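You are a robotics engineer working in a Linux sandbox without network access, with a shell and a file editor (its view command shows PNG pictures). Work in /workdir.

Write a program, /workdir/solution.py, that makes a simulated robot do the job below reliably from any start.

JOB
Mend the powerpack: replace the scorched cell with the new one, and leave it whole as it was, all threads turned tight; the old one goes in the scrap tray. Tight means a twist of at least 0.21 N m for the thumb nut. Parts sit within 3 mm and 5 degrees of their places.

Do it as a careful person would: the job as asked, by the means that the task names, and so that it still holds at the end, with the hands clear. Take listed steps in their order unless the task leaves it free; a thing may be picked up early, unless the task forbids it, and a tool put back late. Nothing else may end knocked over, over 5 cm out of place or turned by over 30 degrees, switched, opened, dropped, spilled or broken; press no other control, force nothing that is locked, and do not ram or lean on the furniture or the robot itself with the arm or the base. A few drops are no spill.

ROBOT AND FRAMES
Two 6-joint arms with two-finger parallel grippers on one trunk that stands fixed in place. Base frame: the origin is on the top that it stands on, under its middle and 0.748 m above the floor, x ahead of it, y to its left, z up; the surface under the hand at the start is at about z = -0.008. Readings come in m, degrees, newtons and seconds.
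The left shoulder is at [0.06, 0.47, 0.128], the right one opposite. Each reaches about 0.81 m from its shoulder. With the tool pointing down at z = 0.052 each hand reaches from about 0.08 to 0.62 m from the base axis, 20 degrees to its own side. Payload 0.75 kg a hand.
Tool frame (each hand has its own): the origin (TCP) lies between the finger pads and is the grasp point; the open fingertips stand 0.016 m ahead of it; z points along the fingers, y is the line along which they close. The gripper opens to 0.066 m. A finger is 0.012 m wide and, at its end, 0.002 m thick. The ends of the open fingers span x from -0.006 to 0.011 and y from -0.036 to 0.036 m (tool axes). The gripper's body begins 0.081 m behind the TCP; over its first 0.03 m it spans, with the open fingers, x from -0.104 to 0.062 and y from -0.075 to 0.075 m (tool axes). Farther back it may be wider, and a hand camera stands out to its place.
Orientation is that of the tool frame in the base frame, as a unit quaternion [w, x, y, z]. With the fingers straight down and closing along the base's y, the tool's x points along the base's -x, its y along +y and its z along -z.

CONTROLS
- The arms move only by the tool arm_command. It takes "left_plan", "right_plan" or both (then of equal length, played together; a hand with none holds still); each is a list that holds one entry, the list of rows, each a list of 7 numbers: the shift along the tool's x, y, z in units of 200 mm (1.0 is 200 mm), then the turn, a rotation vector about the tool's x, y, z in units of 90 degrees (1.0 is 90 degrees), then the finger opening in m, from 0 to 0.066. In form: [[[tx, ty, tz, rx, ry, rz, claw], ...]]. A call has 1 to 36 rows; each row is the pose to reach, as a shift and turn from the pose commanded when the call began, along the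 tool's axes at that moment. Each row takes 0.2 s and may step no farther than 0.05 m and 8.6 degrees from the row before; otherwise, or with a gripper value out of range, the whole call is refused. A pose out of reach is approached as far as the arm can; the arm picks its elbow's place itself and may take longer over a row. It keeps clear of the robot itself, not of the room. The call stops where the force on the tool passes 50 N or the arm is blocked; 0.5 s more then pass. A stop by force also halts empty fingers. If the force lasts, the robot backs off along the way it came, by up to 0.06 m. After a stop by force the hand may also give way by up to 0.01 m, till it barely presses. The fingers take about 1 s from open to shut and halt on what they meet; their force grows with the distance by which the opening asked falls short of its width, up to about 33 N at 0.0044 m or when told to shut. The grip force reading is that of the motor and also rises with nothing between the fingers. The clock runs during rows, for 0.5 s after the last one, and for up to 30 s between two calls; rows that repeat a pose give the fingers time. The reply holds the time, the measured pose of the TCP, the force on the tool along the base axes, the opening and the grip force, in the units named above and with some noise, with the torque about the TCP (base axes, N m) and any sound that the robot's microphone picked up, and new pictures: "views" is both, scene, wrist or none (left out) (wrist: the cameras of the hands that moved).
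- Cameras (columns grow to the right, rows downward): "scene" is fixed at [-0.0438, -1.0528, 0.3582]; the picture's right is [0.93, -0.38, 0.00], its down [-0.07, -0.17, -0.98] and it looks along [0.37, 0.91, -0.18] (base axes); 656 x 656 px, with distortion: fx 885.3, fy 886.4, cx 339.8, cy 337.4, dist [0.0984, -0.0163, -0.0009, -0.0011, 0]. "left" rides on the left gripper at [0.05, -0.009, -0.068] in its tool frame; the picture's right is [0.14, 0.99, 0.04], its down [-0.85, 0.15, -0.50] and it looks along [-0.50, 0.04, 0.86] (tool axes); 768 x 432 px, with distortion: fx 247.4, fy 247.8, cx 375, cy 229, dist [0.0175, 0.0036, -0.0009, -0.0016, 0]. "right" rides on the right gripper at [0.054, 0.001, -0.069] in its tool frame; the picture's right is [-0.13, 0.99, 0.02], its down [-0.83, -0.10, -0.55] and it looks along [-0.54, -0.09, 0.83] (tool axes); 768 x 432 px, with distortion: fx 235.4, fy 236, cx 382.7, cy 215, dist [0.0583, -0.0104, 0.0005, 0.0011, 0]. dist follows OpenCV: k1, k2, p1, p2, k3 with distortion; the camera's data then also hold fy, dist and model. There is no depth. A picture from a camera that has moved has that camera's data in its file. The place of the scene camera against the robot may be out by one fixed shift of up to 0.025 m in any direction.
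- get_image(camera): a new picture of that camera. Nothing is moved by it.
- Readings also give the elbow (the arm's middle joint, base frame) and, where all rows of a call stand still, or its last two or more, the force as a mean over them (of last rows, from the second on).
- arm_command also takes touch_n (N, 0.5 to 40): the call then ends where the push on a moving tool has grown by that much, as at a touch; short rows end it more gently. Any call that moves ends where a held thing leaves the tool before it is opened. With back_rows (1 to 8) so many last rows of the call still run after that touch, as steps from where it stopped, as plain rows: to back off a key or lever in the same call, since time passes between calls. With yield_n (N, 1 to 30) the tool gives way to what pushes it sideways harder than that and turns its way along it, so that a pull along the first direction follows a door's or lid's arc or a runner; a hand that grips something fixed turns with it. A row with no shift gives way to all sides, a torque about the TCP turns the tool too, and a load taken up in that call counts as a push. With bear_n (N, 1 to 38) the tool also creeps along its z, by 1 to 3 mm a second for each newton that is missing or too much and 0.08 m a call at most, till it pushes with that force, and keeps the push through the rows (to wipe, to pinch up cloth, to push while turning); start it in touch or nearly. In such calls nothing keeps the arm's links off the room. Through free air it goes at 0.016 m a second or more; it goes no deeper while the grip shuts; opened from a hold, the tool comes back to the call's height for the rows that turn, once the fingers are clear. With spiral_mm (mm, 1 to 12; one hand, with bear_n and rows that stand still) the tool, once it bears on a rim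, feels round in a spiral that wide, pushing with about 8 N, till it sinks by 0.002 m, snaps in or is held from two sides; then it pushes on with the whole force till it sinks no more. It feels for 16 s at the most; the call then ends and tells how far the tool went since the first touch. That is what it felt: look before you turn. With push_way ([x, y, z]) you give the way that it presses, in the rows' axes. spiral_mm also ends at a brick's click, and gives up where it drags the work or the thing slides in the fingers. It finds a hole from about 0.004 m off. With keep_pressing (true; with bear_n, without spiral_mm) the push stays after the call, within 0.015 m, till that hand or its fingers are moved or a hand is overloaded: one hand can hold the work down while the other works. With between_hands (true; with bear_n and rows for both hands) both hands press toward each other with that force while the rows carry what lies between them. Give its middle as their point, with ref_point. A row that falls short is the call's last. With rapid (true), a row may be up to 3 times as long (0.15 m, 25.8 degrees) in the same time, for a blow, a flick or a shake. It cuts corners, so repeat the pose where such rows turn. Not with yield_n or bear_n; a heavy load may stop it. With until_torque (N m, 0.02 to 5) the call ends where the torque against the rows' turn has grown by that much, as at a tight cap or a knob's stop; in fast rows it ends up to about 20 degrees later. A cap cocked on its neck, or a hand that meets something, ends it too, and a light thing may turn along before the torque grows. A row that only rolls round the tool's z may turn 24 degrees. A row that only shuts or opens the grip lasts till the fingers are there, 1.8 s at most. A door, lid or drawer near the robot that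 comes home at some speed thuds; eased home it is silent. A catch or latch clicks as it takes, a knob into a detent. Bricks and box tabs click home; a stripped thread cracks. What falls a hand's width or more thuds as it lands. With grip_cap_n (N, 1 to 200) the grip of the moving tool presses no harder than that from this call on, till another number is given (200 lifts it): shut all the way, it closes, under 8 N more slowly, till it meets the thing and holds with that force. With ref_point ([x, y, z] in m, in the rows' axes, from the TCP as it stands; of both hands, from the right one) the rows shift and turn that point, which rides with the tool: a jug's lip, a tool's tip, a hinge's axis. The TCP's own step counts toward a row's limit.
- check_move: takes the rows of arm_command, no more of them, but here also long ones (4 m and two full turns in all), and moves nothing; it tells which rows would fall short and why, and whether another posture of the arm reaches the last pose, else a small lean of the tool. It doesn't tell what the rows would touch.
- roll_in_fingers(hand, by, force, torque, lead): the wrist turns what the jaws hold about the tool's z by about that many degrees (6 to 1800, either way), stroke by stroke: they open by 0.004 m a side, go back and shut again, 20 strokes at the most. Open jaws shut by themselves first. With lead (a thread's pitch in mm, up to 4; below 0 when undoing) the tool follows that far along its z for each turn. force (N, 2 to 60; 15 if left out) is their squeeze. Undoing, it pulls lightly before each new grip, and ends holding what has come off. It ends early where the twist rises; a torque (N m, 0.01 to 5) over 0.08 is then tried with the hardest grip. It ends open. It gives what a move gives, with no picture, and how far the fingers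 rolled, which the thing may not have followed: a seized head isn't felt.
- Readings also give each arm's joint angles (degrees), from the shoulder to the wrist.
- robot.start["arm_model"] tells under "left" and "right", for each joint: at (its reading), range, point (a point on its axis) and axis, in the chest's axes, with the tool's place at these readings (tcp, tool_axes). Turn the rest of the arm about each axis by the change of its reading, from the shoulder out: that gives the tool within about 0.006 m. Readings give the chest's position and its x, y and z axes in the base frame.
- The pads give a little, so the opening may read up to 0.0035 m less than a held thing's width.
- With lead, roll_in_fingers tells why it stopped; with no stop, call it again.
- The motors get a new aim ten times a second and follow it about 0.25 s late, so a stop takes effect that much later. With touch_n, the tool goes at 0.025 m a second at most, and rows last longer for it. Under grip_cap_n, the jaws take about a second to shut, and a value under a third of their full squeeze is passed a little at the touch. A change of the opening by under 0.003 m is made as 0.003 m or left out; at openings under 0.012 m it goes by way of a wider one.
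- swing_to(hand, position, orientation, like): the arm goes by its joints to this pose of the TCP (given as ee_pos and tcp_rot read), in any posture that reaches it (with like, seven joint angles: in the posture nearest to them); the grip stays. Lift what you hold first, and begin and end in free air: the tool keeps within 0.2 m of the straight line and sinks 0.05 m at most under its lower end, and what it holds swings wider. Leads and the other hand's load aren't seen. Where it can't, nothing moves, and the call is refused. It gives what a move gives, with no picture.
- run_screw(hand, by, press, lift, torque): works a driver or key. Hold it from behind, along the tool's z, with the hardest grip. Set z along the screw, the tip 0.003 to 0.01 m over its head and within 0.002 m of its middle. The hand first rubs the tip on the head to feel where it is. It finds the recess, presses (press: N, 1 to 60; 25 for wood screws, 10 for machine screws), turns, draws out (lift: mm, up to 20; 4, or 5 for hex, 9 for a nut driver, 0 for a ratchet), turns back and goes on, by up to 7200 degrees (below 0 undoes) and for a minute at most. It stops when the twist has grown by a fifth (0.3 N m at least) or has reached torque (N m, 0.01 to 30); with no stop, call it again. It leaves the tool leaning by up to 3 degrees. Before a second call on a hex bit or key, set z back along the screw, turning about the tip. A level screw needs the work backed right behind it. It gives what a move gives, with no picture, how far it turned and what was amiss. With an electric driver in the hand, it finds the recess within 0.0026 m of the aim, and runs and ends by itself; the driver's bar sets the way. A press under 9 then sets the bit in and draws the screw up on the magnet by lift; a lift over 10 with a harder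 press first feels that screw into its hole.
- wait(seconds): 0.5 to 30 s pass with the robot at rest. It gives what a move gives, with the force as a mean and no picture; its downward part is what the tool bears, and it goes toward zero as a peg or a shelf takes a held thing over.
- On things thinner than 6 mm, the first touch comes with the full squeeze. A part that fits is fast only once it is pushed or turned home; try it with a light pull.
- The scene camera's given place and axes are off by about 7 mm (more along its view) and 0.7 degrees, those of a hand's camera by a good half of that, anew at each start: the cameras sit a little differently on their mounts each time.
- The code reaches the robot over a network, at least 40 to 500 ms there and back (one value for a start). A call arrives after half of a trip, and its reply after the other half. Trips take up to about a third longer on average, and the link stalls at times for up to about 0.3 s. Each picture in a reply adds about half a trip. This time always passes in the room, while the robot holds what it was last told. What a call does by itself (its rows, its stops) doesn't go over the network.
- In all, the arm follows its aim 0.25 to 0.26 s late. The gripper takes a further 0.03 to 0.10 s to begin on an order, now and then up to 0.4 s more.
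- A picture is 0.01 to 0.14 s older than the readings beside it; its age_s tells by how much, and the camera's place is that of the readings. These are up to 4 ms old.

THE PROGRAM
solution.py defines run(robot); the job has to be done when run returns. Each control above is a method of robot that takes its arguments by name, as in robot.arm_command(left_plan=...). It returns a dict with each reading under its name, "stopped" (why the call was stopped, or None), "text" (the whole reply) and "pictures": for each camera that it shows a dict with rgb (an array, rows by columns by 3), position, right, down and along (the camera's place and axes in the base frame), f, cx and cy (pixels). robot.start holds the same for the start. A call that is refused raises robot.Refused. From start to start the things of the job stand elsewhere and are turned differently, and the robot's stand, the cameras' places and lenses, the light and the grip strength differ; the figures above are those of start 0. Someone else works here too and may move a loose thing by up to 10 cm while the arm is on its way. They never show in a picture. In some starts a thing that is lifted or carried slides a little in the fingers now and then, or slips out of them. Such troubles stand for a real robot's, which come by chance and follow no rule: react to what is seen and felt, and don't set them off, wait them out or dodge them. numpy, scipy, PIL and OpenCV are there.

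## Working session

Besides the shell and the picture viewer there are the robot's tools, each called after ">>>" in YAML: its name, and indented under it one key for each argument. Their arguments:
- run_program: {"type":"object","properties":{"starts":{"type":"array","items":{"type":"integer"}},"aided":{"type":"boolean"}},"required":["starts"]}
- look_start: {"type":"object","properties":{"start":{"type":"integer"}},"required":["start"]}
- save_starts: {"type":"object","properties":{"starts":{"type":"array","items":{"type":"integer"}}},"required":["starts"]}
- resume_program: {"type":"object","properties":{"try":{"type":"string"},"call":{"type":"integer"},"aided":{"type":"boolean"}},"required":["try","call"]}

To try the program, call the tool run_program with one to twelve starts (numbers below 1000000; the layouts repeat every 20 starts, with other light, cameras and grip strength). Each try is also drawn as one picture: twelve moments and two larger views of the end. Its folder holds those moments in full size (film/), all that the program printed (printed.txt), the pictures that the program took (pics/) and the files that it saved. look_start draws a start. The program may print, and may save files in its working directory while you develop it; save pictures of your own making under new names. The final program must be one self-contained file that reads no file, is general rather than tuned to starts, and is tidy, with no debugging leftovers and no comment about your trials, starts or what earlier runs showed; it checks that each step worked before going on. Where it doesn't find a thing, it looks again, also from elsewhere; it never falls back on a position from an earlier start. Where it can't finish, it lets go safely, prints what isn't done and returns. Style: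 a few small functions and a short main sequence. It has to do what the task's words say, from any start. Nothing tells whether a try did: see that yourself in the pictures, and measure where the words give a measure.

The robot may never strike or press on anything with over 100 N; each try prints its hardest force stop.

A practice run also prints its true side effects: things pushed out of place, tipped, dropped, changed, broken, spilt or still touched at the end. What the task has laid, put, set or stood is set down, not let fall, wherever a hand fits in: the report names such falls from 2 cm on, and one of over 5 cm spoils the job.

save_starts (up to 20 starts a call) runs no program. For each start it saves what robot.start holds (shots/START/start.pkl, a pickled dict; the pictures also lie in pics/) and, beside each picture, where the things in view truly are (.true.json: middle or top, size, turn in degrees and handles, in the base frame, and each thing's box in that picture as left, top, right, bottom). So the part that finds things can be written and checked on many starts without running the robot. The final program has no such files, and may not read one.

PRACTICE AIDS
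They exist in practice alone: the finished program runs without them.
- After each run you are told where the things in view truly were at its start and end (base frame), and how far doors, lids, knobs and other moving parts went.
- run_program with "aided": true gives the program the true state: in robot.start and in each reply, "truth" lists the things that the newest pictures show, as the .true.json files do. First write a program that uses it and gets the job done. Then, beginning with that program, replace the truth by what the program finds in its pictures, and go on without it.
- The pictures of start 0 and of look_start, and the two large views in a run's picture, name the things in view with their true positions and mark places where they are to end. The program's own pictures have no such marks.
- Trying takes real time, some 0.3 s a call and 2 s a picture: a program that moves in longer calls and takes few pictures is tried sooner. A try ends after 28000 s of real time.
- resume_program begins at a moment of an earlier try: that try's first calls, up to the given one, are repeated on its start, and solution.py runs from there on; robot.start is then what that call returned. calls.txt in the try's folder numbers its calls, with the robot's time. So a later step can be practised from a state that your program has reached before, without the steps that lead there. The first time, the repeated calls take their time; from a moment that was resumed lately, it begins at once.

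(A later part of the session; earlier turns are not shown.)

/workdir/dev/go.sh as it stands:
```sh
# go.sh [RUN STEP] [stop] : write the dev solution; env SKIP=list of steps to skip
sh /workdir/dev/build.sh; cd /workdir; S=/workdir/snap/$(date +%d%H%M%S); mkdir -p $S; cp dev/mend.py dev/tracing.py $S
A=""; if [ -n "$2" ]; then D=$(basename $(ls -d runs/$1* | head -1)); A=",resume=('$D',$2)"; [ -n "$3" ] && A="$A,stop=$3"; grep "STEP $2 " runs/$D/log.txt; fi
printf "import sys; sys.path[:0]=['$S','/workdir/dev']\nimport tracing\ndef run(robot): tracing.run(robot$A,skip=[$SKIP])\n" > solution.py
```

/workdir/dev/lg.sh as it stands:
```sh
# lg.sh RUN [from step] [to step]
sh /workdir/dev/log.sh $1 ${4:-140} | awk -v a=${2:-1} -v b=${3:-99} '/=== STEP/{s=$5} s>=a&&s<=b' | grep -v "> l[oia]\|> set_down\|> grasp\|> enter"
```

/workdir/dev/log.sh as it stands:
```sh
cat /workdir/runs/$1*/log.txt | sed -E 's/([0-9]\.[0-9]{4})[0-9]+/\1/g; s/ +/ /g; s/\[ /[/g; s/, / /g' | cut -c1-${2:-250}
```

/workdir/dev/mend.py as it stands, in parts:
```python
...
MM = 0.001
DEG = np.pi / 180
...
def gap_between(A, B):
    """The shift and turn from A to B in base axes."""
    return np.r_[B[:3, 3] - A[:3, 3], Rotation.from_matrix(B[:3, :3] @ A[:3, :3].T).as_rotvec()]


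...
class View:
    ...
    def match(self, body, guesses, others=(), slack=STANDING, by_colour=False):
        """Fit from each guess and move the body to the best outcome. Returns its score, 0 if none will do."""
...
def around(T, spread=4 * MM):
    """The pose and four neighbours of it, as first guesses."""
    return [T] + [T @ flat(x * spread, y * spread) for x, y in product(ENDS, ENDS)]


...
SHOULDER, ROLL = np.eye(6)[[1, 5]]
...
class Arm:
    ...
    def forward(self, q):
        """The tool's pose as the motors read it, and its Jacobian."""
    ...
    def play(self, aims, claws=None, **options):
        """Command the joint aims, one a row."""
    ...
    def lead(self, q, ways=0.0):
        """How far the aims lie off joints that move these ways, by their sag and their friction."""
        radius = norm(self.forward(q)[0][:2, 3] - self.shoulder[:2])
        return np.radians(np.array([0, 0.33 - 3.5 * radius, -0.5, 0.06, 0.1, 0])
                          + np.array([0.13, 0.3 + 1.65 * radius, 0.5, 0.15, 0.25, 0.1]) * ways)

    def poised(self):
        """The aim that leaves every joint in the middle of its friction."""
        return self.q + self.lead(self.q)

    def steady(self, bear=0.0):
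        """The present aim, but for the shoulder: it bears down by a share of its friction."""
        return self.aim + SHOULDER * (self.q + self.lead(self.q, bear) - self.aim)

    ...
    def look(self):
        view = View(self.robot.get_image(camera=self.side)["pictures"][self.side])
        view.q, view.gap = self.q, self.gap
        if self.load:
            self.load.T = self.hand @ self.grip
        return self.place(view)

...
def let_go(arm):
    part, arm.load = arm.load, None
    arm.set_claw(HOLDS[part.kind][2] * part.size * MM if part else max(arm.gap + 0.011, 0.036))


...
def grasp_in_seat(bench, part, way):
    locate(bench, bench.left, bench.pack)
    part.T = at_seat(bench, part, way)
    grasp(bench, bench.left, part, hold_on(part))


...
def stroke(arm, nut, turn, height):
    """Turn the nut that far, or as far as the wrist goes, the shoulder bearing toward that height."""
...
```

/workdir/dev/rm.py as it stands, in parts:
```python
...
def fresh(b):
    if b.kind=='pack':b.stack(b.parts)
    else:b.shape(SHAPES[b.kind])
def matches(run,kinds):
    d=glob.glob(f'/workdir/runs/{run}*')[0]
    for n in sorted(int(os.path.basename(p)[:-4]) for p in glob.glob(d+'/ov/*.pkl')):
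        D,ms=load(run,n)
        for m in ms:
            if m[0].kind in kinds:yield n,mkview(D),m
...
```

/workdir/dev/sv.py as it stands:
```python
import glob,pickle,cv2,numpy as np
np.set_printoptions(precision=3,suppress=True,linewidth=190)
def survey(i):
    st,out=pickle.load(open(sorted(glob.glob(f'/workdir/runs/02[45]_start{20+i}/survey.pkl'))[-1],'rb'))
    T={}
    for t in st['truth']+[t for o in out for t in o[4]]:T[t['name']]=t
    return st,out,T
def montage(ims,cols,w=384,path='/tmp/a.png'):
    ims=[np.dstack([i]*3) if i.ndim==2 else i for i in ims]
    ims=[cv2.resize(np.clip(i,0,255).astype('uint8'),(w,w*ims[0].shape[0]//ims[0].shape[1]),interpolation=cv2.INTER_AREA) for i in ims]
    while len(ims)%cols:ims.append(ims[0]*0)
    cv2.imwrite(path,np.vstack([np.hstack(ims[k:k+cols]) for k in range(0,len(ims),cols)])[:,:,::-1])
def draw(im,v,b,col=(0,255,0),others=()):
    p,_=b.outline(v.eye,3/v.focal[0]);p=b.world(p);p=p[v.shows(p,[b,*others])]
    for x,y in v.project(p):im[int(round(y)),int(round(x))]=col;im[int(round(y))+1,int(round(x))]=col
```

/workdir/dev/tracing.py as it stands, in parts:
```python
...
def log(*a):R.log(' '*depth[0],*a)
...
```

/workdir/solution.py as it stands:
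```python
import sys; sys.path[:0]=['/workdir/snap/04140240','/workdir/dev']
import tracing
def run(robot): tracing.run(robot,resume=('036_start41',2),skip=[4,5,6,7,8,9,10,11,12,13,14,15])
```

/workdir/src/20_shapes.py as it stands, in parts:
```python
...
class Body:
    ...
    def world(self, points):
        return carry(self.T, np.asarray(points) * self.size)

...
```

```bash
paste /tmp/old.txt <(cut -c14- /tmp/new.txt) | sed -E 's/ +/ /g; s/\t/  ==>  /'
```

```text
030 pack 14 [ 0.4 -3.6 2.8] [0.4 0.3 0.3] 0.73  ==>   14 [ 0.6 -3.6 3.2] [0.4 0.3 0.3] 0.75
030 nut 2 [ 1.2 -3.2 4.1] [0.4 0.1 0.6] 0.83  ==>   2 [ 1.2 -3.3 3.6] [0.4 0.1 0.6] 0.89
030 nut* 2 [ 1.2 -3.9 2.5] [0.2 0.8 0.2] 0.7  ==>   2 [ 1.6 -3.8 2.8] [0.2 0.8 0.1] 0.76
030 handle 1 [-0.1 -4. 2. ] [0. 0. 0.] 0.78  ==>   1 [ 0.2 -3.9 2.7] [0. 0. 0.] 0.75
030 handle* 1 [ 0.4 -3.2 1.9] [0. 0. 0.] 0.55  ==>   1 [ 0.3 -3. 3. ] [0. 0. 0.] 0.66
030 hood 1 [ 2.2 -3.6 2.6] [0. 0. 0.] 0.91  ==>   1 [ 1.2 -3.6 3.3] [0. 0. 0.] 0.95
030 hood* 1 [ 7.9 -2.9 1.9] [0. 0. 0.] 0.73  ==>   1 [ 7.1 -2.8 2.4] [0. 0. 0.] 0.81
030 board 1 [ 0.5 -3.4 2.6] [0. 0. 0.] 0.75  ==>   1 [ 0.3 -3.4 3.2] [0. 0. 0.] 0.82
030 board* 1 [ 0.6 -3.7 2. ] [0. 0. 0.] 0.64  ==>   1 [ 0.6 -3.7 2.4] [0. 0. 0.] 0.8
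030 pad 3 [ 1.9 -12.6 -6.6] [5.8 6.2 6.4] 0.62  ==>   3 [ 1.8 -12.5 -6.6] [6. 6.1 7. ] 0.63
030 pad* 1 [ 3. -2.7 1. ] [0. 0. 0.] 0.93  ==>   1 [ 1.1 -2.8 2.1] [0. 0. 0.] 0.94
030 bar 1 [ 1.3 -4. 3.2] [0. 0. 0.] 0.9  ==>   1 [ 0.4 -4. 3.8] [0. 0. 0.] 0.96
030 bar* 1 [ 3.1 -3.1 2.3] [0. 0. 0.] 0.93  ==>   1 [ 1.7 -3.1 3.2] [0. 0. 0.] 0.96
030 old cell 1 [ 1.5 -3.8 2.1] [0. 0. 0.] 0.42  ==>   1 [ 1.6 -3.7 2.3] [0. 0. 0.] 0.48
030 old cell* 1 [ 1.3 -2.9 1.6] [0. 0. 0.] 0.41  ==>   1 [ 0.9 -2.9 2.6] [0. 0. 0.] 0.49
032 pack 23 [ 7.6 -10.3 -0.2] [0.4 0.2 0.6] 0.65  ==>   23 [ 7.6 -10.3 -0.2] [0.3 0.2 0.5] 0.67
032 nut 2 [ 6.8 -10.2 1.2] [0.2 1.1 0.5] 0.71  ==>   2 [ 6.9 -10.2 0.8] [0.2 1.1 0.6] 0.77
032 nut* 2 [ 6.8 -10.4 0.4] [0.1 1.3 0.1] 0.66  ==>   2 [ 7.2 -10.2 0.8] [0.3 1.4 0. ] 0.73
032 handle 1 [ 7.7 -10.6 -0.3] [0. 0. 0.] 0.76  ==>   1 [ 7.9 -10.6 0.5] [0. 0. 0.] 0.73
032 handle* 1 [ 5.4 -11.2 2.2] [0. 0. 0.] 0.62  ==>   1 [ 5.5 -11.2 3.4] [0. 0. 0.] 0.68
032 hood 1 [ 9.1 -10.5 -0.3] [0. 0. 0.] 0.94  ==>   1 [ 8.4 -10.5 0.4] [0. 0. 0.] 0.96
032 hood* 1 [ 7.1 -10. -0.3] [0. 0. 0.] 0.86  ==>   1 [ 6.7 -9.7 0.1] [0. 0. 0.] 0.94
032 board 1 [ 8.2 -10.7 -1. ] [0. 0. 0.] 0.8  ==>   1 [ 8.1 -10.6 -0.5] [0. 0. 0.] 0.83
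032 board* 1 [ 7.9 -10.5 -0.3] [0. 0. 0.] 0.73  ==>   1 [ 7.7 -10.5 0.4] [0. 0. 0.] 0.79
032 pad 1 [ 8.7 -10.6 -0.4] [0. 0. 0.] 0.92  ==>   1 [ 7.8 -10.6 0.1] [0. 0. 0.] 0.95
032 pad* 1 [ 8.4 -10.4 -0.3] [0. 0. 0.] 0.84  ==>   1 [ 7.9 -10.4 0.6] [0. 0. 0.] 0.94
032 bar 1 [ 8.5 -10.7 0.9] [0. 0. 0.] 0.9  ==>   1 [ 8. -10.7 1.1] [0. 0. 0.] 0.94
032 bar* 1 [ 8.2 -10.6 -0.8] [0. 0. 0.] 0.87  ==>   1 [ 7.5 -10.6 -0. ] [0. 0. 0.] 0.93
032 old cell 1 [ 8. -11.3 -0. ] [0. 0. 0.] 0.42  ==>   1 [ 8.1 -11.2 0.1] [0. 0. 0.] 0.44
032 old cell* 1 [ 8.1 -10.1 -0.6] [0. 0. 0.] 0.39  ==>   1 [ 7.8 -10.1 0.3] [0. 0. 0.] 0.51
032 cell* 10 [ 9.6 -10.2 -2.7] [1.6 0.5 2.8] 0.52  ==>   10 [ 9.6 -10.1 -2.6] [1.5 0.5 2.5] 0.52
035 pack 8 [ 7.2 -10.9 -0.2] [0.5 0.5 0.6] 0.75  ==>   8 [ 7.2 -10.9 -0.2] [0.3 0.4 0.3] 0.78
035 bar* 2 [ 9.2 -10.5 -0.8] [0. 0.3 0.2] 0.88  ==>   2 [ 8.5 -10.5 -0.1] [0. 0.3 0.2] 0.92
035 pad* 2 [ 8. -10.3 -0.3] [0.4 0.1 0.1] 0.86  ==>   2 [ 7.6 -10.3 0.5] [0.4 0.1 0.1] 0.94
035 board* 2 [ 7.8 -9.9 -0.7] [0.1 0.3 0.1] 0.74  ==>   2 [ 7.6 -9.9 -0.1] [0.1 0.3 0.1] 0.8
035 hood* 2 [ 7.5 -10.7 0.3] [0.1 0.1 0.3] 0.87  ==>   2 [ 7.1 -10.6 0.7] [0. 0.3 0.3] 0.94
035 nut* 2 [ 7. -8.8 0.2] [0.2 0. 0.6] 0.72  ==>   2 [ 7.5 -8.5 0.8] [0.2 0. 0.6] 0.8
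037 pack 12 [-7.2 5.9 1.3] [2.4 3.4 0.6] 0.65  ==>   12 [-7. 5.9 1.7] [2.4 3.4 0.3] 0.69
037 nut 3 [-6.1 8.5 2.7] [1.3 2.1 0.4] 0.74  ==>   3 [-6.1 8.5 2.2] [1.3 2. 0.3] 0.81
037 nut* 6 [-6.3 7.9 1.1] [1.3 1.4 0.4] 0.56  ==>   6 [-5.7 7.9 1.6] [1.3 1.4 0.4] 0.61
```

```bash
cd /workdir/dev; cat > t13.py <<'E'
from rm import *
for n,v,m in matches('037',['pack','nut']):
    b,T0,g,others,a,k,s=m
    fresh(b);[fresh(o) for o in others]
    if b.kind=='nut':g=[x for T in g for x in around(T,2.5*MM)]
    s=v.match(b,g,others,*a,**k)
    tr={t['name']:t for t in v.truth}
    if 'powerpack base' not in tr:continue
    c=np.mean([tr[k]['centre'][:2] for k in('powerpack base','pack hood','carrying handle') if k in tr],0);y=np.radians(tr['powerpack base']['yaw'])
    studs=[c+e*.088*b.size*np.array([np.cos(y),np.sin(y)]) for e in(1,-1)]
    pts=[b.world((x,0,.125))[:2] for x in(.088,-.088)] if b.kind=='pack' else [b.world((0,0,.01))[:2]]
    out=['          ']*2
    for p in pts:
        i=np.argmin([norm(p-x) for x in studs]);out[i]='%4.1f %4.1f '%tuple((p-studs[i])*1e3)
    if norm(p-studs[i])<.03:print(n,f'{b.kind:4} {s:.2f}',*out,'roll %.0f'%(v.q[5]/DEG),'tilt',b.T[:2,2]/DEG)
E
python t13.py
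```

```text
33 pack 0.72 11.0  4.9   6.9  4.9  roll -14 tilt [ 0.6 -0. ]
34 nut  0.86 11.7  4.9             roll -141 tilt [ 0.1 -0. ]
35 nut  0.54 10.4  3.3             roll 157 tilt [-0.5  0.8]
37 pack 0.66  9.7  4.8   7.6  4.7  roll -14 tilt [ 0.6 -0.2]
38 nut  0.85             7.7  5.1  roll -140 tilt [ 0.1 -0.1]
39 nut  0.58             6.1  4.9  roll 158 tilt [-0.5  0.5]
41 pack 0.75 11.2  4.1   6.4  3.9  roll -14 tilt [ 0.7 -0.1]
45 nut  0.55             6.1  4.6  roll 145 tilt [0.2 1.3]
45 pack 0.65 10.7  8.2   6.6  8.1  roll 145 tilt [ 0.8 -0.2]
46 nut  0.61             5.8  4.7  roll 146 tilt [0.3 0.1]
47 pack 0.70 10.9  5.0   6.6  4.9  roll -13 tilt [ 0.6 -0.2]
48 nut  0.77             6.7  5.7  roll 145 tilt [ 0. -0.]
49 pack 0.73 10.1  2.2   6.5  4.1  roll -13 tilt [ 0.1 -0.4]
50 pack 0.64  9.8  2.0   6.0  4.0  roll -39 tilt [ 0.2 -0.4]
54 nut  0.70 10.0  2.5             roll 145 tilt [0.5 1.7]
54 pack 0.76 10.8  3.0   6.9  5.1  roll 145 tilt [0.2 0.1]
55 nut  0.71 10.4  2.5             roll 145 tilt [0.3 0.1]
56 pack 0.65 10.6  1.8   6.3  4.1  roll -39 tilt [ 0.2 -0.4]
57 nut  0.73 10.8  2.6             roll 146 tilt [0.  0.1]
58 pack 0.70  9.3  3.8   8.0  6.0  roll -38 tilt [-0.4  0. ]
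59 pack 0.71  8.9  3.9   8.0  5.4  roll -74 tilt [-0.  -0.5]
60 pack 0.64  9.4  4.4   8.6  5.7  roll -70 tilt [ 0.1 -0.1]
61 pack 0.72 10.9  3.8   8.4  3.8  roll -12 tilt [ 0.4 -0.4]
```

```bash
cd /workdir/dev; sh go.sh 036 2; cat > exp38.py <<'E'
import tracing,mend
from mend import *
def take_off(bench,nut):
    a=bench.left;log=tracing.log
    grasp_in_seat(bench,nut,-1);G=a.hand;h=G[2,3]
    def show(tag):
        a.look();t=[(t['centre'][:2],t['yaw'],t['tilt']) for t in tracing.R.truth_now if 'base' in t['name']]
        log(tag,a.reply['left_wrist_force'],a.reply['left_wrist_torque'][2],gap_between(G,a.hand)/tracing.U,'lag',(a.aim-a.q-a.lead(a.q))/DEG,a.gap,t)
    for _ in range(40):
        if stroke(a,nut,-15*DEG,h)>.14:break
    if a.aim[5]<-80*DEG:
        back=list(np.linspace(a.steady(),a.steady()+225*DEG*ROLL,11));a.play(back[:1]*2+back+back[-1:]*2,[0,0]+[a.gap+.01]*12+[0])
    base=a.poised();a.play([base]*3);show('poised');J=a.forward(a.q)[1];d=-J[2]/np.array([110,110,110,15,15,15])
    for F in(10,20,28):
        a.play([*np.linspace(a.aim,base+F*d,3)]+[base+F*d]*3);show(F)
    for k in range(10):
        a.play([a.aim-5*DEG*ROLL]*3);show('turn')
        if a.reply['left_wrist_torque'][2]>.6:break
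    for k in range(4):
        a.play([a.aim+5*DEG*ROLL]*3);show('undo')
    a.play([*np.linspace(a.aim,a.poised(),4)]);show('free')
    for k in range(5):
        a.play([a.aim+5*DEG*ROLL]*3);show('undo')
    let_go(a)
mend.take_off=take_off
E
sed -i 's/^import tracing/import tracing,exp38/; s/,skip=\[\]/,stop=4/' ../solution.py; cat ../solution.py
```

```text
[78 p32]  === STEP 2 take_off nut t204 cpu49
import sys; sys.path[:0]=['/workdir/snap/04142701','/workdir/dev']
import tracing,exp38
def run(robot): tracing.run(robot,resume=('036_start41',2),stop=4)
```

>>> resume_program:
  try: "036_start41"
  call: 78
  aided: true

```text
start 41: the program ran to its end; ended at 437 s after 120 calls; force stops 5, the hardest at 50 N; side effects: pack nut1 is still touched; picture: runs/038_start41/film.png
truly, at the start (base frame, m): powerpack base middle [0.177, 0.019, 0.059], turned -90.0 degrees; cell middle [0.354, -0.132, 0.026], turned -136.0 degrees; pack hood middle [0.177, 0.019, 0.053], turned -90.0 degrees; carrying handle middle [0.177, 0.019, 0.122], turned -90.0 degrees; thumb nut middle [0.176, 0.11, 0.123], turned -88.0 degrees; thumb nut middle [0.177, -0.072, 0.122], turned 115.0 degrees; pack scrap top [0.336, 0.028, -0.004], turned -36.0 degrees; scrap tray middle [0.336, 0.028, 0.006], turned -36.0 degrees; leaflet middle [0.562, 0.119, 0.135], turned -80.0 degrees; mug middle [0.096, -0.243, 0.04], turned 159.0 degrees
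truly, at the end (base frame, m): powerpack base middle [0.249, 0.033, 0.059], turned -129.0 degrees; cell middle [0.354, -0.132, 0.026], turned -136.0 degrees; pack hood middle [0.25, 0.033, 0.053], turned -129.0 degrees; carrying handle middle [0.25, 0.033, 0.122], turned -129.0 degrees; thumb nut middle [0.306, 0.104, 0.123], turned -127.0 degrees; thumb nut middle [0.193, -0.038, 0.122], turned -152.0 degrees; scrap tray middle [0.365, 0.008, 0.006], turned -37.0 degrees; mug middle [0.096, -0.243, 0.04], turned 159.0 degrees; leaflet middle [0.562, 0.119, 0.135], turned -80.0 degrees
take off nut: stopped in row 5 (left hand): the force on the tool passed its limit at 50 N (the readings are from after the stop); the commanded pose is now the measured one
take off nut: stopped in row 3 (left hand): the force on the tool passed its limit at 50 N (the readings are from after the stop); the commanded pose is now the measured one
take off nut: stopped in row 5 (left hand): the force on the tool passed its limit at 50 N (the readings are from after the stop); the commanded pose is now the measured one
take off nut: stopped in row 3 (left hand): the force on the tool passed its limit at 50 N (the readings are from after the stop); the commanded pose is now the measured one
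take off nut: stopped in row 6 (left hand): the force on the tool passed its limit at 50 N (the readings are from after the stop); the commanded pose is now the measured one
Not done: take off nut, take off nut, take off handle, take off hood, take off board, take off pad, take off bar, scrap old cell, fit new cell, put on bar, put on pad, put on board, put on hood, put on handle, put on nut, put on nut, put pack back, clear hands
```

```bash
cd /workdir; sh dev/lg.sh 038 2 99 170 | grep -v "stroke -15 tq -\?0.0\|settle\|set_claw"
```

```text
[78 p32] === STEP 2 take_off nut t0 cpu0
[80 p33] match pack 0.72 c0.61 d [-2.2 -1.6 0.9 -0.6 -0.1 -0.1] err[6.9 4.9 2.2] tilt0
[82 p34] match nut 0.82 c1.00 d [0.1 -0.2 0.9 -0.1 0.1 -18.5] err[10.7 5.4 2.8] tilt0
[87 p34] dip [0.2 -0.4 0.2 -0.4 -0.1 0.3] lag-0.16
[105 p35] poised [-0.8 2.1 1.1] 0.0 [-0.1 -0.2 0.8 -0.1 0.1 14.6] lag [-0. 0. -0. 0. 0. -0.] 0.0266 [([0.177 0.059] -90.0 0)]
[107 p36] 10 [-0.2 -1.0 17.3] 0.01 [-0. -0.3 0.6 -0.1 0.1 14.6] lag [0. 2.7 1.5 -0.6 0.1 -0. ] 0.0266 [([0.177 0.059] -90.0 0)]
[109 p37] 20 [1.0 -14.4 41.3] -0.01 [-0. -0.4 0.4 -0. -0.2 14.6] lag [-0.1 5.3 3.1 -0.8 0.2 -0.2] 0.0266 [([0.177 0.059] -90.0 0)]
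[110 p37] arm_command STOP stopped in row 5 (left hand): the force on the tool passed its limit at 50 N (the readings are from after the stop); the commanded pose is now 
[115 p38] match pack 0.72 c0.61 d [1.9 4.6 0.8 -0.5 0.1 2.3] err[7. 5.3 2.1] tilt0
[117 p39] match nut 0.75 c1.00 d [0. 0.1 0.6 -0. 0.1 -1.4] err[11. 5.6 2.3] tilt0
[121 p39] dip [-0.7 0.4 -4.5 0.1 0.2 -0. ] lag-0.50
[125 p40] poised [0.5 -1.5 0.6] -0.01 [-0.5 -0.2 -0. -0.1 0.2 -14.5] lag [0. 0. -0. -0. 0. 0.1] 0.0266 [([0.19 0.056] -93.0 0)]
[127 p41] 10 [-0.2 -5.4 16.9] 0.0 [-0.5 -0.3 -0.3 -0. 0.1 -14.5] lag [-0. 2.7 1.6 -0.6 0. 0.1] 0.0266 [([0.19 0.056] -93.0 0)]
[129 p42] 20 [4.4 -23.5 44.1] 0.02 [-0.4 -0.3 -1.9 -0.1 -0.3 -14.6] lag [-0.2 5.5 2.6 -0.8 0.6 0.1] 0.0266 [([0.19 0.056] -93.0 0)]
[130 p42] arm_command STOP stopped in row 3 (left hand): the force on the tool passed its limit at 50 N (the readings are from after the stop); the commanded pose is now 
[134 p43] match pack 0.67 c0.61 d [-0.3 7.4 0.8 -0.1 0.2 -5.7] err[8.8 5.9 2.1] tilt0
[136 p44] match nut 0.82 c1.00 d [-0.1 -0.1 1.1 -0.1 0.1 28.8] err[10.7 4.7 3. ] tilt0
[143 p44] dip [-0. -0.6 -0.3 -0.3 -0.3 -0.1] lag-0.04
[147 p45] poised [-2.2 6.1 -0.4] 0.02 [-0.5 -0.9 -0.2 -0.2 0.2 -13.9] lag [0. -0. 0. -0. -0. 0.1] 0.0266 [([0.209 0.052] -106.0 0)]
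[149 p46] 10 [0.7 -8.4 17.4] 0.0 [-0.5 -0.9 -0.3 -0.1 0. -13.9] lag [-0.1 2.7 1.6 -0.4 0. 0.1] 0.0266 [([0.209 0.052] -106.0 0)]
[150 p46] arm_command STOP stopped in row 5 (left hand): the force on the tool passed its limit at 50 N (the readings are from after the stop); the commanded pose is now 
[154 p47] match pack 0.59 c0.68 d [2.1 18.7 0.5 -0.3 0.2 -12.4] err[8.6 6.7 1.9] tilt0
[156 p48] match pack 0.72 c0.61 d [-0.5 -1.6 0.6 -0.6 0.2 -0.1] err[7.9 7. 1.9] tilt0
[159 p49] match nut 0.74 c1.00 d [-0.3 -0.2 0.7 0. 0.1 15.4] err[11.3 5.1 2.3] tilt0
[164 p49] dip [-0.2 -0.1 -3.1 0.6 -0. 0.1] lag-0.52
[168 p50] poised [2.7 -8.6 3.1] 0.01 [0.1 0.1 -0. 0. 0.2 -13.9] lag [0. 0. -0. -0.1 0. 0.1] 0.0266 [([0.227 0.045] -118.0 0)]
[170 p51] 10 [2.8 -13.3 20.5] -0.01 [-0. 0. -0.3 0. 0.1 -13.8] lag [-0. 2.7 1.5 -0.5 0. 0.1] 0.0266 [([0.227 0.045] -118.0 0)]
[172 p52] 20 [0.9 -8.4 34.2] 0.0 [0.3 0.1 -1.4 0.1 -0.4 -13.9] lag [-0.2 5.5 2.6 -0.6 0.4 -0.1] 0.0266 [([0.227 0.045] -118.0 0)]
[174 p53] 28 [1.3 -10.6 45.7] -0.05 [0.3 4. -9.8 1.6 -0.4 -14.2] lag [-0.3 7.3 2.9 -0.4 0.3 0.2] 0.0256 [([0.227 0.047] -119.0 0)]
[176 p54] turn [0.5 -12.6 47.3] 0.09 [0.2 4.5 -10.9 1.8 -0.4 -18.5] lag [-0.4 7.3 2.6 -0.3 0.5 -0.6] 0.0252 [([0.227 0.048] -119.0 0)]
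[177 p54] arm_command STOP stopped in row 3 (left hand): the force on the tool passed its limit at 50 N (the readings are from after the stop); the commanded pose is now 
[182 p55] match pack 0.56 c0.58 d [1.9 23.6 0.7 -0.3 0.2 -9.3] err[8.5 7.4 2. ] tilt0
[184 p56] match pack 0.72 c0.62 d [-0.1 -1.4 0.2 -0.6 0.1 -0.1] err[7.8 7.5 1.5] tilt0
[187 p57] match nut 0.75 c1.00 d [-0.1 0.2 1. -0. 0.1 -3.7] err[10.9 5.7 2.2] tilt0
[190 p57] dip [-0.4 0.7 -0.3 -0.1 -0. -0. ] lag-0.19
[194 p58] poised [2.4 -9.4 3.9] 0.04 [0.5 0.2 -0.1 0. 0.1 -13.6] lag [0. -0. -0. -0. -0. 0.1] 0.0266 [([0.249 0.033] -129.0 0)]
[196 p59] 10 [0.8 -6.0 17.8] 0.04 [0.6 0.1 -0.3 0. 0.1 -13.6] lag [0. 2.7 1.6 -0.6 0.1 0.1] 0.0266 [([0.249 0.033] -129.0 0)]
[197 p59] arm_command STOP stopped in row 6 (left hand): the force on the tool passed its limit at 50 N (the readings are from after the stop); the commanded pose is now 
[198 p59] END t437 cpu12
```

```bash
cd /workdir; ls; ls dev src runs | head -150; wc -l src/*.py
```

```text
dev
pics
runs
shots
snap
solution.py
src
start0
dev:
__pycache__
a1.py
a2.py
a3.py
a4.py
a5.py
a6.py
a7.py
a8.py
aims.py
arm0.py
big.py
build.sh
c.py
calls.py
common.py
ed.py
exp15.py
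exp18.py
exp20.py
exp38.py
fit2.py
g1.py
go.sh
l.py
lg.sh
log.sh
mend.py
ortho.py
ov.py
peek.py
rec.py
rm.py
shapefit.py
show.py
sv.py
t1.py
t10.py
t11.py
t12.py
t13.py
t2.py
t3.py
t4.py
t5.py
t6.py
t7.py
t8.py
t9.py
tracing.py
vis0.py

runs:
002_start0
003_start0
003_start1
003_start7
004_start0
004_start1
005_start0
005_start1
006_start0
006_start1
007_start0
007_start1
008_start0
009_start0
010_start0
011_start0
012_start0
013_start0
014_start0
015_start0
016_start0
017_start0
018_start0
019_start0
020_start0
021_start0
022_start0
023_start0
024_start20
024_start21
024_start22
024_start23
024_start24
024_start25
024_start26
024_start27
024_start28
024_start29
025_start26
025_start30
025_start31
025_start32
025_start33
025_start34
025_start35
025_start36
025_start37
025_start38
025_start39
026_start11
026_start17
027_start17
028_start17
029_start17
030_start17
031_start0
031_start11
031_start17
031_start22
031_start25
031_start3
031_start34
031_start38
032_start3
033_start3
034_start3
035_start3
036_start41
037_start41
038_start41

src:
10_geometry.py
20_shapes.py
30_vision.py
40_arm.py
45_calib.py
50_bench.py
55_survey.py
60_skills.py
70_job.py
   96 src/10_geometry.py
  175 src/20_shapes.py
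  177 src/30_vision.py
  230 src/40_arm.py
   66 src/45_calib.py
  160 src/50_bench.py
   96 src/55_survey.py
  252 src/60_skills.py
  117 src/70_job.py
 1369 total
```

```bash
cd /workdir; cat src/00* src/10_geometry.py src/20_shapes.py
```

```text
"""Mend the powerpack: strip it down, swap the scorched cell and build it up again.

Things are found by fitting edge models to the hand cameras' pictures. Each arm
is first calibrated on the pack, as its readings are some degrees off.
Poses are 4x4 matrices in metres; shapes are given in millimetres.
"""
from copy import copy
from functools import cached_property
from itertools import product

import cv2
import numpy as np
from numpy.linalg import inv, norm
from scipy.ndimage import distance_transform_edt, map_coordinates
from scipy.optimize import least_squares
from scipy.spatial import ConvexHull
from scipy.spatial.transform import Rotation

MM = 0.001
DEG = np.pi / 180
OPEN = 0.066
CHANCE = np.random.default_rng(0)


class Trouble(Exception):
    """A step did not work out."""


class Stopped(Trouble):
    """A motion was cut short."""


# ---------------------------------------------------------------- geometry

def pose(place=(0, 0, 0), turn=(0, 0, 0)):
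    T = np.eye(4)
    T[:3, :3] = cv2.Rodrigues(np.array(turn, float))[0]
    T[:3, 3] = place
    return T


def flat(x=0.0, y=0.0, z=0.0, yaw=0.0):
    return pose((x, y, z), (0, 0, yaw))


def down(place, yaw=0.0, lean=0.0):
    """A hand that points down, its camera facing along yaw, leaning that way."""
    return flat(*place, yaw) @ pose(turn=(0, np.pi - lean, 0))


def twist(T):
    return np.r_[T[:3, 3], Rotation.from_matrix(T[:3, :3]).as_rotvec()]


def carry(T, points):
    return np.asarray(points) @ T[:3, :3].T + T[:3, 3]


def lattice(*axes):
    return np.stack(np.meshgrid(*axes, indexing="ij"), -1).reshape(-1, len(axes))


def unit(v):
    return v / np.maximum(norm(v, axis=-1, keepdims=True), 1e-12)


def wrap(angle, period=2 * np.pi):
    return (angle + period / 2) % period - period / 2


def yaw_of(T):
    return np.arctan2(T[1, 0], T[0, 0])


def tilt_of(T):
    return np.arccos(np.clip(T[2, 2], -1, 1))


def level(T, z=None):
    return flat(T[0, 3], T[1, 3], T[2, 3] if z is None else z, yaw_of(T))


def apart(A, B):
    return norm(A[:2, 3] - B[:2, 3])


def gap_between(A, B):
    """The shift and turn from A to B in base axes."""
    return np.r_[B[:3, 3] - A[:3, 3], Rotation.from_matrix(B[:3, :3] @ A[:3, :3].T).as_rotvec()]


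def between(A, B, share):
    step = twist(inv(A) @ B) * share
    return A @ pose(step[:3], step[3:])


# ---------------------------------------------------------------- shapes

def ring(radius, x=0.0, y=0.0, corners=24):
    a = (np.arange(corners) + 0.5) * 2 * np.pi / corners
    return np.c_[x + radius * np.cos(a), y + radius * np.sin(a)]


def rect(length, width, x=0.0, y=0.0):
    return np.array([(1, 1), (-1, 1), (-1, -1), (1, -1)]) * (length / 2, width / 2) + (x, y)


def prism(outline, foot, top, rounding=0.0, creases=False):
    """A convex solid: its planes, and its edges (ends, both faces' normals, crease flag, radius)."""
    n = len(outline)
    low, high = (np.c_[outline, np.full(n, z)] * MM for z in (foot, top))
    up = np.tile((0, 0, 1.0), (n, 1))
    side = unit(np.cross(np.roll(low, -1, 0) - low, up))
    planes = np.r_[np.c_[side, (side * low).sum(1)], [(0, 0, 1, top * MM), (0, 0, -1, -foot * MM)]]
    planes[:, 3] -= 0.3 * rounding * MM
    flag, radius = np.full(n, creases), np.full(n, rounding * MM)
    return planes, np.r_[np.c_[high, np.roll(high, -1, 0), up, side, flag, radius],
                         np.c_[low, np.roll(low, -1, 0), -up, side, flag, radius],
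                         np.c_[low, high, side, np.roll(side, 1, 0), flag & (n <= 8), radius * (n == 4)]]


def mark(outline, z, facing=1.0):
    """An outline on a face, such as the rim of a hole."""
    points = np.c_[outline, np.full(len(outline), z)] * MM
    normal = np.tile((0, 0, facing), (len(outline), 1))
    return None, np.c_[points, np.roll(points, -1, 0), normal, normal, np.tile((1, 0), (len(outline), 1))]


def hull(points):
    planes = np.unique(ConvexHull(np.array(points) * MM).equations.round(7), axis=0)
    return planes * (1, 1, 1, -1), np.zeros((0, 14))


def fingers(gap):
    """The fingers' bulk, with the outline of their tips as the hand's camera sees it."""
    bulk = ([(11, -1, 15.5), (-1, -1, 15.5), (11.5, 2.5, 15.5), (-1, 2.5, 15.5), (20, 20, -25),
             (20, 2.5, -25), (-32, 7, -75), (-32, 45, -75), (20, 45, -75), (20, 7, -75)],
            [(20, 6, -22), (20, 22, -22), (27, 42, -36), (27, 8, -36), (30, 48, -75), (30, 7, -75),
             (-8, 48, -75), (-8, 10, -22)])
    lines = (((8.9, 0, 14.3), (-1.1, 0, 14.3)), ((-1.1, 0, 14.3), (-14.6, 3.6, -25)),
             ((8.9, 1.1, 14.3), (13.5, 10.7, -8)))
    both = [lambda p, side=side: (np.array(p) + (0, gap / 2 / MM, 0)) * (1, side, 1) for side in (1, -1)]
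    edges = [np.r_[put(line).ravel() * MM, 1, 0, 0, 1, 0, 0, 1, 0] for put in both for line in lines]
    return [hull(put(points)) for put in both for points in bulk], [(None, np.array(edges))]


def holes(z):
    return [mark(ring(3.4, x), z) for x in STUDS]


def moved(pieces, x=0.0, z=0.0):
    shift = np.array([x, 0, z]) * MM
    return [(None if planes is None else np.c_[planes[:, :3], planes[:, 3] + planes[:, :3] @ shift],
             edges + np.r_[shift, shift, np.zeros(8)]) for planes, edges in pieces]


ENDS = (1, -1)
STUDS = (88.0, -88.0)
STUD_TOP = 129.5
SEATS = (np.arange(6) - 2.5) * 25
SHAPES = {
    "base": [prism(rect(220, 72), 0, 10, 0.7)] + [prism(ring(2.45, x), 10, 129.2) for x in STUDS]
            + [prism(ring(11.3, x), 10, 28) for x in SEATS],
    "bar": [prism(rect(196, 36), 0, 8, 0.6, True), mark(rect(140, 8.1), 8)] + holes(8),
    "pad": [prism(rect(196, 36), 0, 10, 0.6, True)] + holes(10),
    "board": [prism(rect(196, 40), 0, 3, 1.3)] + [prism(ring(7, x), 3, 13, 0, True) for x in STUDS] + holes(13)
             + [prism(rect(16, 30, 55 * e), 3, 12.2, 0.4, True) for e in ENDS]
             + [prism(rect(14, 22, 20 * e), 3, 10.1, 0.3) for e in ENDS],
    "hood": [prism(rect(212, 56), 0, 99, 0.7, True)] + holes(99),
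    "handle": [prism(rect(85, 24), 22.4, 34, 3.1)] + [prism(rect(11.6, 24, 48.4 * e), 0, 34, 3) for e in ENDS]
              + [prism(rect(50, 24, 79 * e), 0, 8, 1.2) for e in ENDS] + holes(8),
    "nut": [prism(ring(14.5, corners=8), 4, 17, 0, True), mark(ring(3.2), 17)],
    "cell": [prism(ring(9), 0.5, 63, 0.7), mark(ring(7.25), 64), mark(ring(3.8), 64.8)],
    "tray": [prism(rect(135, 96), 0, 29)],
    "mast": [prism(ring(48), -10, 50), prism(ring(30), 50, 120)]
            + [prism(rect(100, 70, 65 - 0.8 * z), z, z + 50) for z in range(120, 450, 50)],
    "arm's foot": [prism(rect(320, 215, -50), -10, 15), prism(ring(75), 15, 80), prism(ring(50), 80, 300)],
}
SHAPES["old cell"] = SHAPES["cell"]
ON_PACK = dict(SHAPES, nut=[prism(ring(13.9), 4, 17), mark(ring(3.2), 17)])


class Body:
    """A rigid thing: convex solids and edges, a pose, a size factor and its home (x, z) on the pack."""

    support = 0.35  # the share of its edges that a picture has to show
    free = 0.0  # how far a nut is sure to turn before it bears

    def __init__(self, kind, T=np.eye(4), size=1.0, pieces=None, home=None):
        self.kind, self.T, self.size, self.home = kind, T, size, home
        self.shape(pieces or SHAPES[kind])

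    def shape(self, pieces):
        self.pieces = pieces
        self.solids = [planes for planes, _ in pieces if planes is not None]
        self.edges = np.vstack([edges for _, edges in pieces])

    def filling(self, counts=(7, 2, 3), margin=-6 * MM):
        """A lattice that fills its bounding box, in its own frame."""
        corners = self.edges[:, :3]
        return lattice(*map(np.linspace, corners.min(0) - margin, corners.max(0) + margin, counts))

    def patches(self):
        """Kinds of colour, each with the points that show it."""
        return [(self.kind, self.filling())]

    def local(self, points):
        return carry(inv(self.T), points) / self.size

    def world(self, points):
        return carry(self.T, np.asarray(points) * self.size)

    def distance(self, points):
        """How near the points come to the boxes round its pieces."""
        points = self.local(points).reshape(-1, 3)
        return self.size * min(norm(points - points.clip(edges[:, :3].min(0), edges[:, :3].max(0)), axis=1).min()
                               for planes, edges in self.pieces if planes is not None)

    def hides(self, eye, points):
        """Which of the points lie behind this body as seen from the eye."""
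        eye = self.local(eye)
        rays = self.local(points) - eye
        hidden = np.zeros(len(points), bool)
        for planes in self.solids:
            slope = rays @ planes[:, :3].T + 1e-15
            meets = (planes[:, 3] - 0.3 * MM - planes[:, :3] @ eye) / slope
            hidden |= np.where(slope < 0, meets, 0).max(1) < np.where(slope > 0, meets, 1).min(1)
        return hidden

    def outline(self, eye, spacing):
        """Points and directions, in its own frame, along the edges that face the eye."""
        eye, edges = self.local(eye), self.edges
        sight, one, two = eye - edges[:, :3], edges[:, 6:9], edges[:, 9:12]
        facing = sum((sight * normal).sum(1) > 0 for normal in (one, two))
        rim = unit(np.cross(sight, edges[:, 3:6] - edges[:, :3]))
        outward = unit(np.where(facing[:, None] == 1, rim * (rim * (one + two)).sum(1, keepdims=True), one + two))
        ends = edges[:, :6] + np.tile(edges[:, 13:] * (outward - one - two), 2)
        first, last = np.hsplit(ends[(facing == 1) | (facing * edges[:, 12] > 0)], 2)
        lengths = norm(unit(first - eye) - unit(last - eye), axis=1)
        starts = np.r_[0, np.cumsum(lengths)]
        along = np.arange(spacing / 2, starts[-1], spacing)
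        k = np.searchsorted(starts, along) - 1
        spans = last[k] - first[k]
        return first[k] + spans * ((along - starts[k]) / lengths[k])[:, None], unit(spans)


class Pack(Body):
    """The base together with the parts that sit on it at present."""

    def __init__(self):
        super().__init__("pack", pieces=SHAPES["base"])
        self.cells = [Body("cell", home=(x, 10)) for x in SEATS]
        self.layers = [Body(kind, home=(0, z))
                       for kind, z in (("bar", 75), ("pad", 83), ("board", 93), ("hood", 10), ("handle", 109))]
        self.nuts = [Body("nut", home=(x, 117)) for x in STUDS]
        self.stack(self.cells + self.layers + self.nuts)

    def stack(self, parts):
        self.parts, self.support = parts, 0.52 if self.layers[0] in parts else 0.42
        self.shape(SHAPES["base"] + [piece for part in parts for piece in moved(ON_PACK[part.kind], *part.home)])

    def patches(self):
        covers = [k for k, part in enumerate(self.parts) if part in self.layers[:4]]
        return [(part.kind, part.filling() + np.insert(part.home, 1, 0) * MM) for part in self.parts[covers[-1]:]] \
            if covers else [("base", Body("base", pieces=SHAPES["base"][:1]).filling())]

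    def seat(self, part):
        x, z = np.array(part.home) * MM * self.size
        return self.T @ flat(x, 0, z)

cat: 'src/00*': No such file or directory
```

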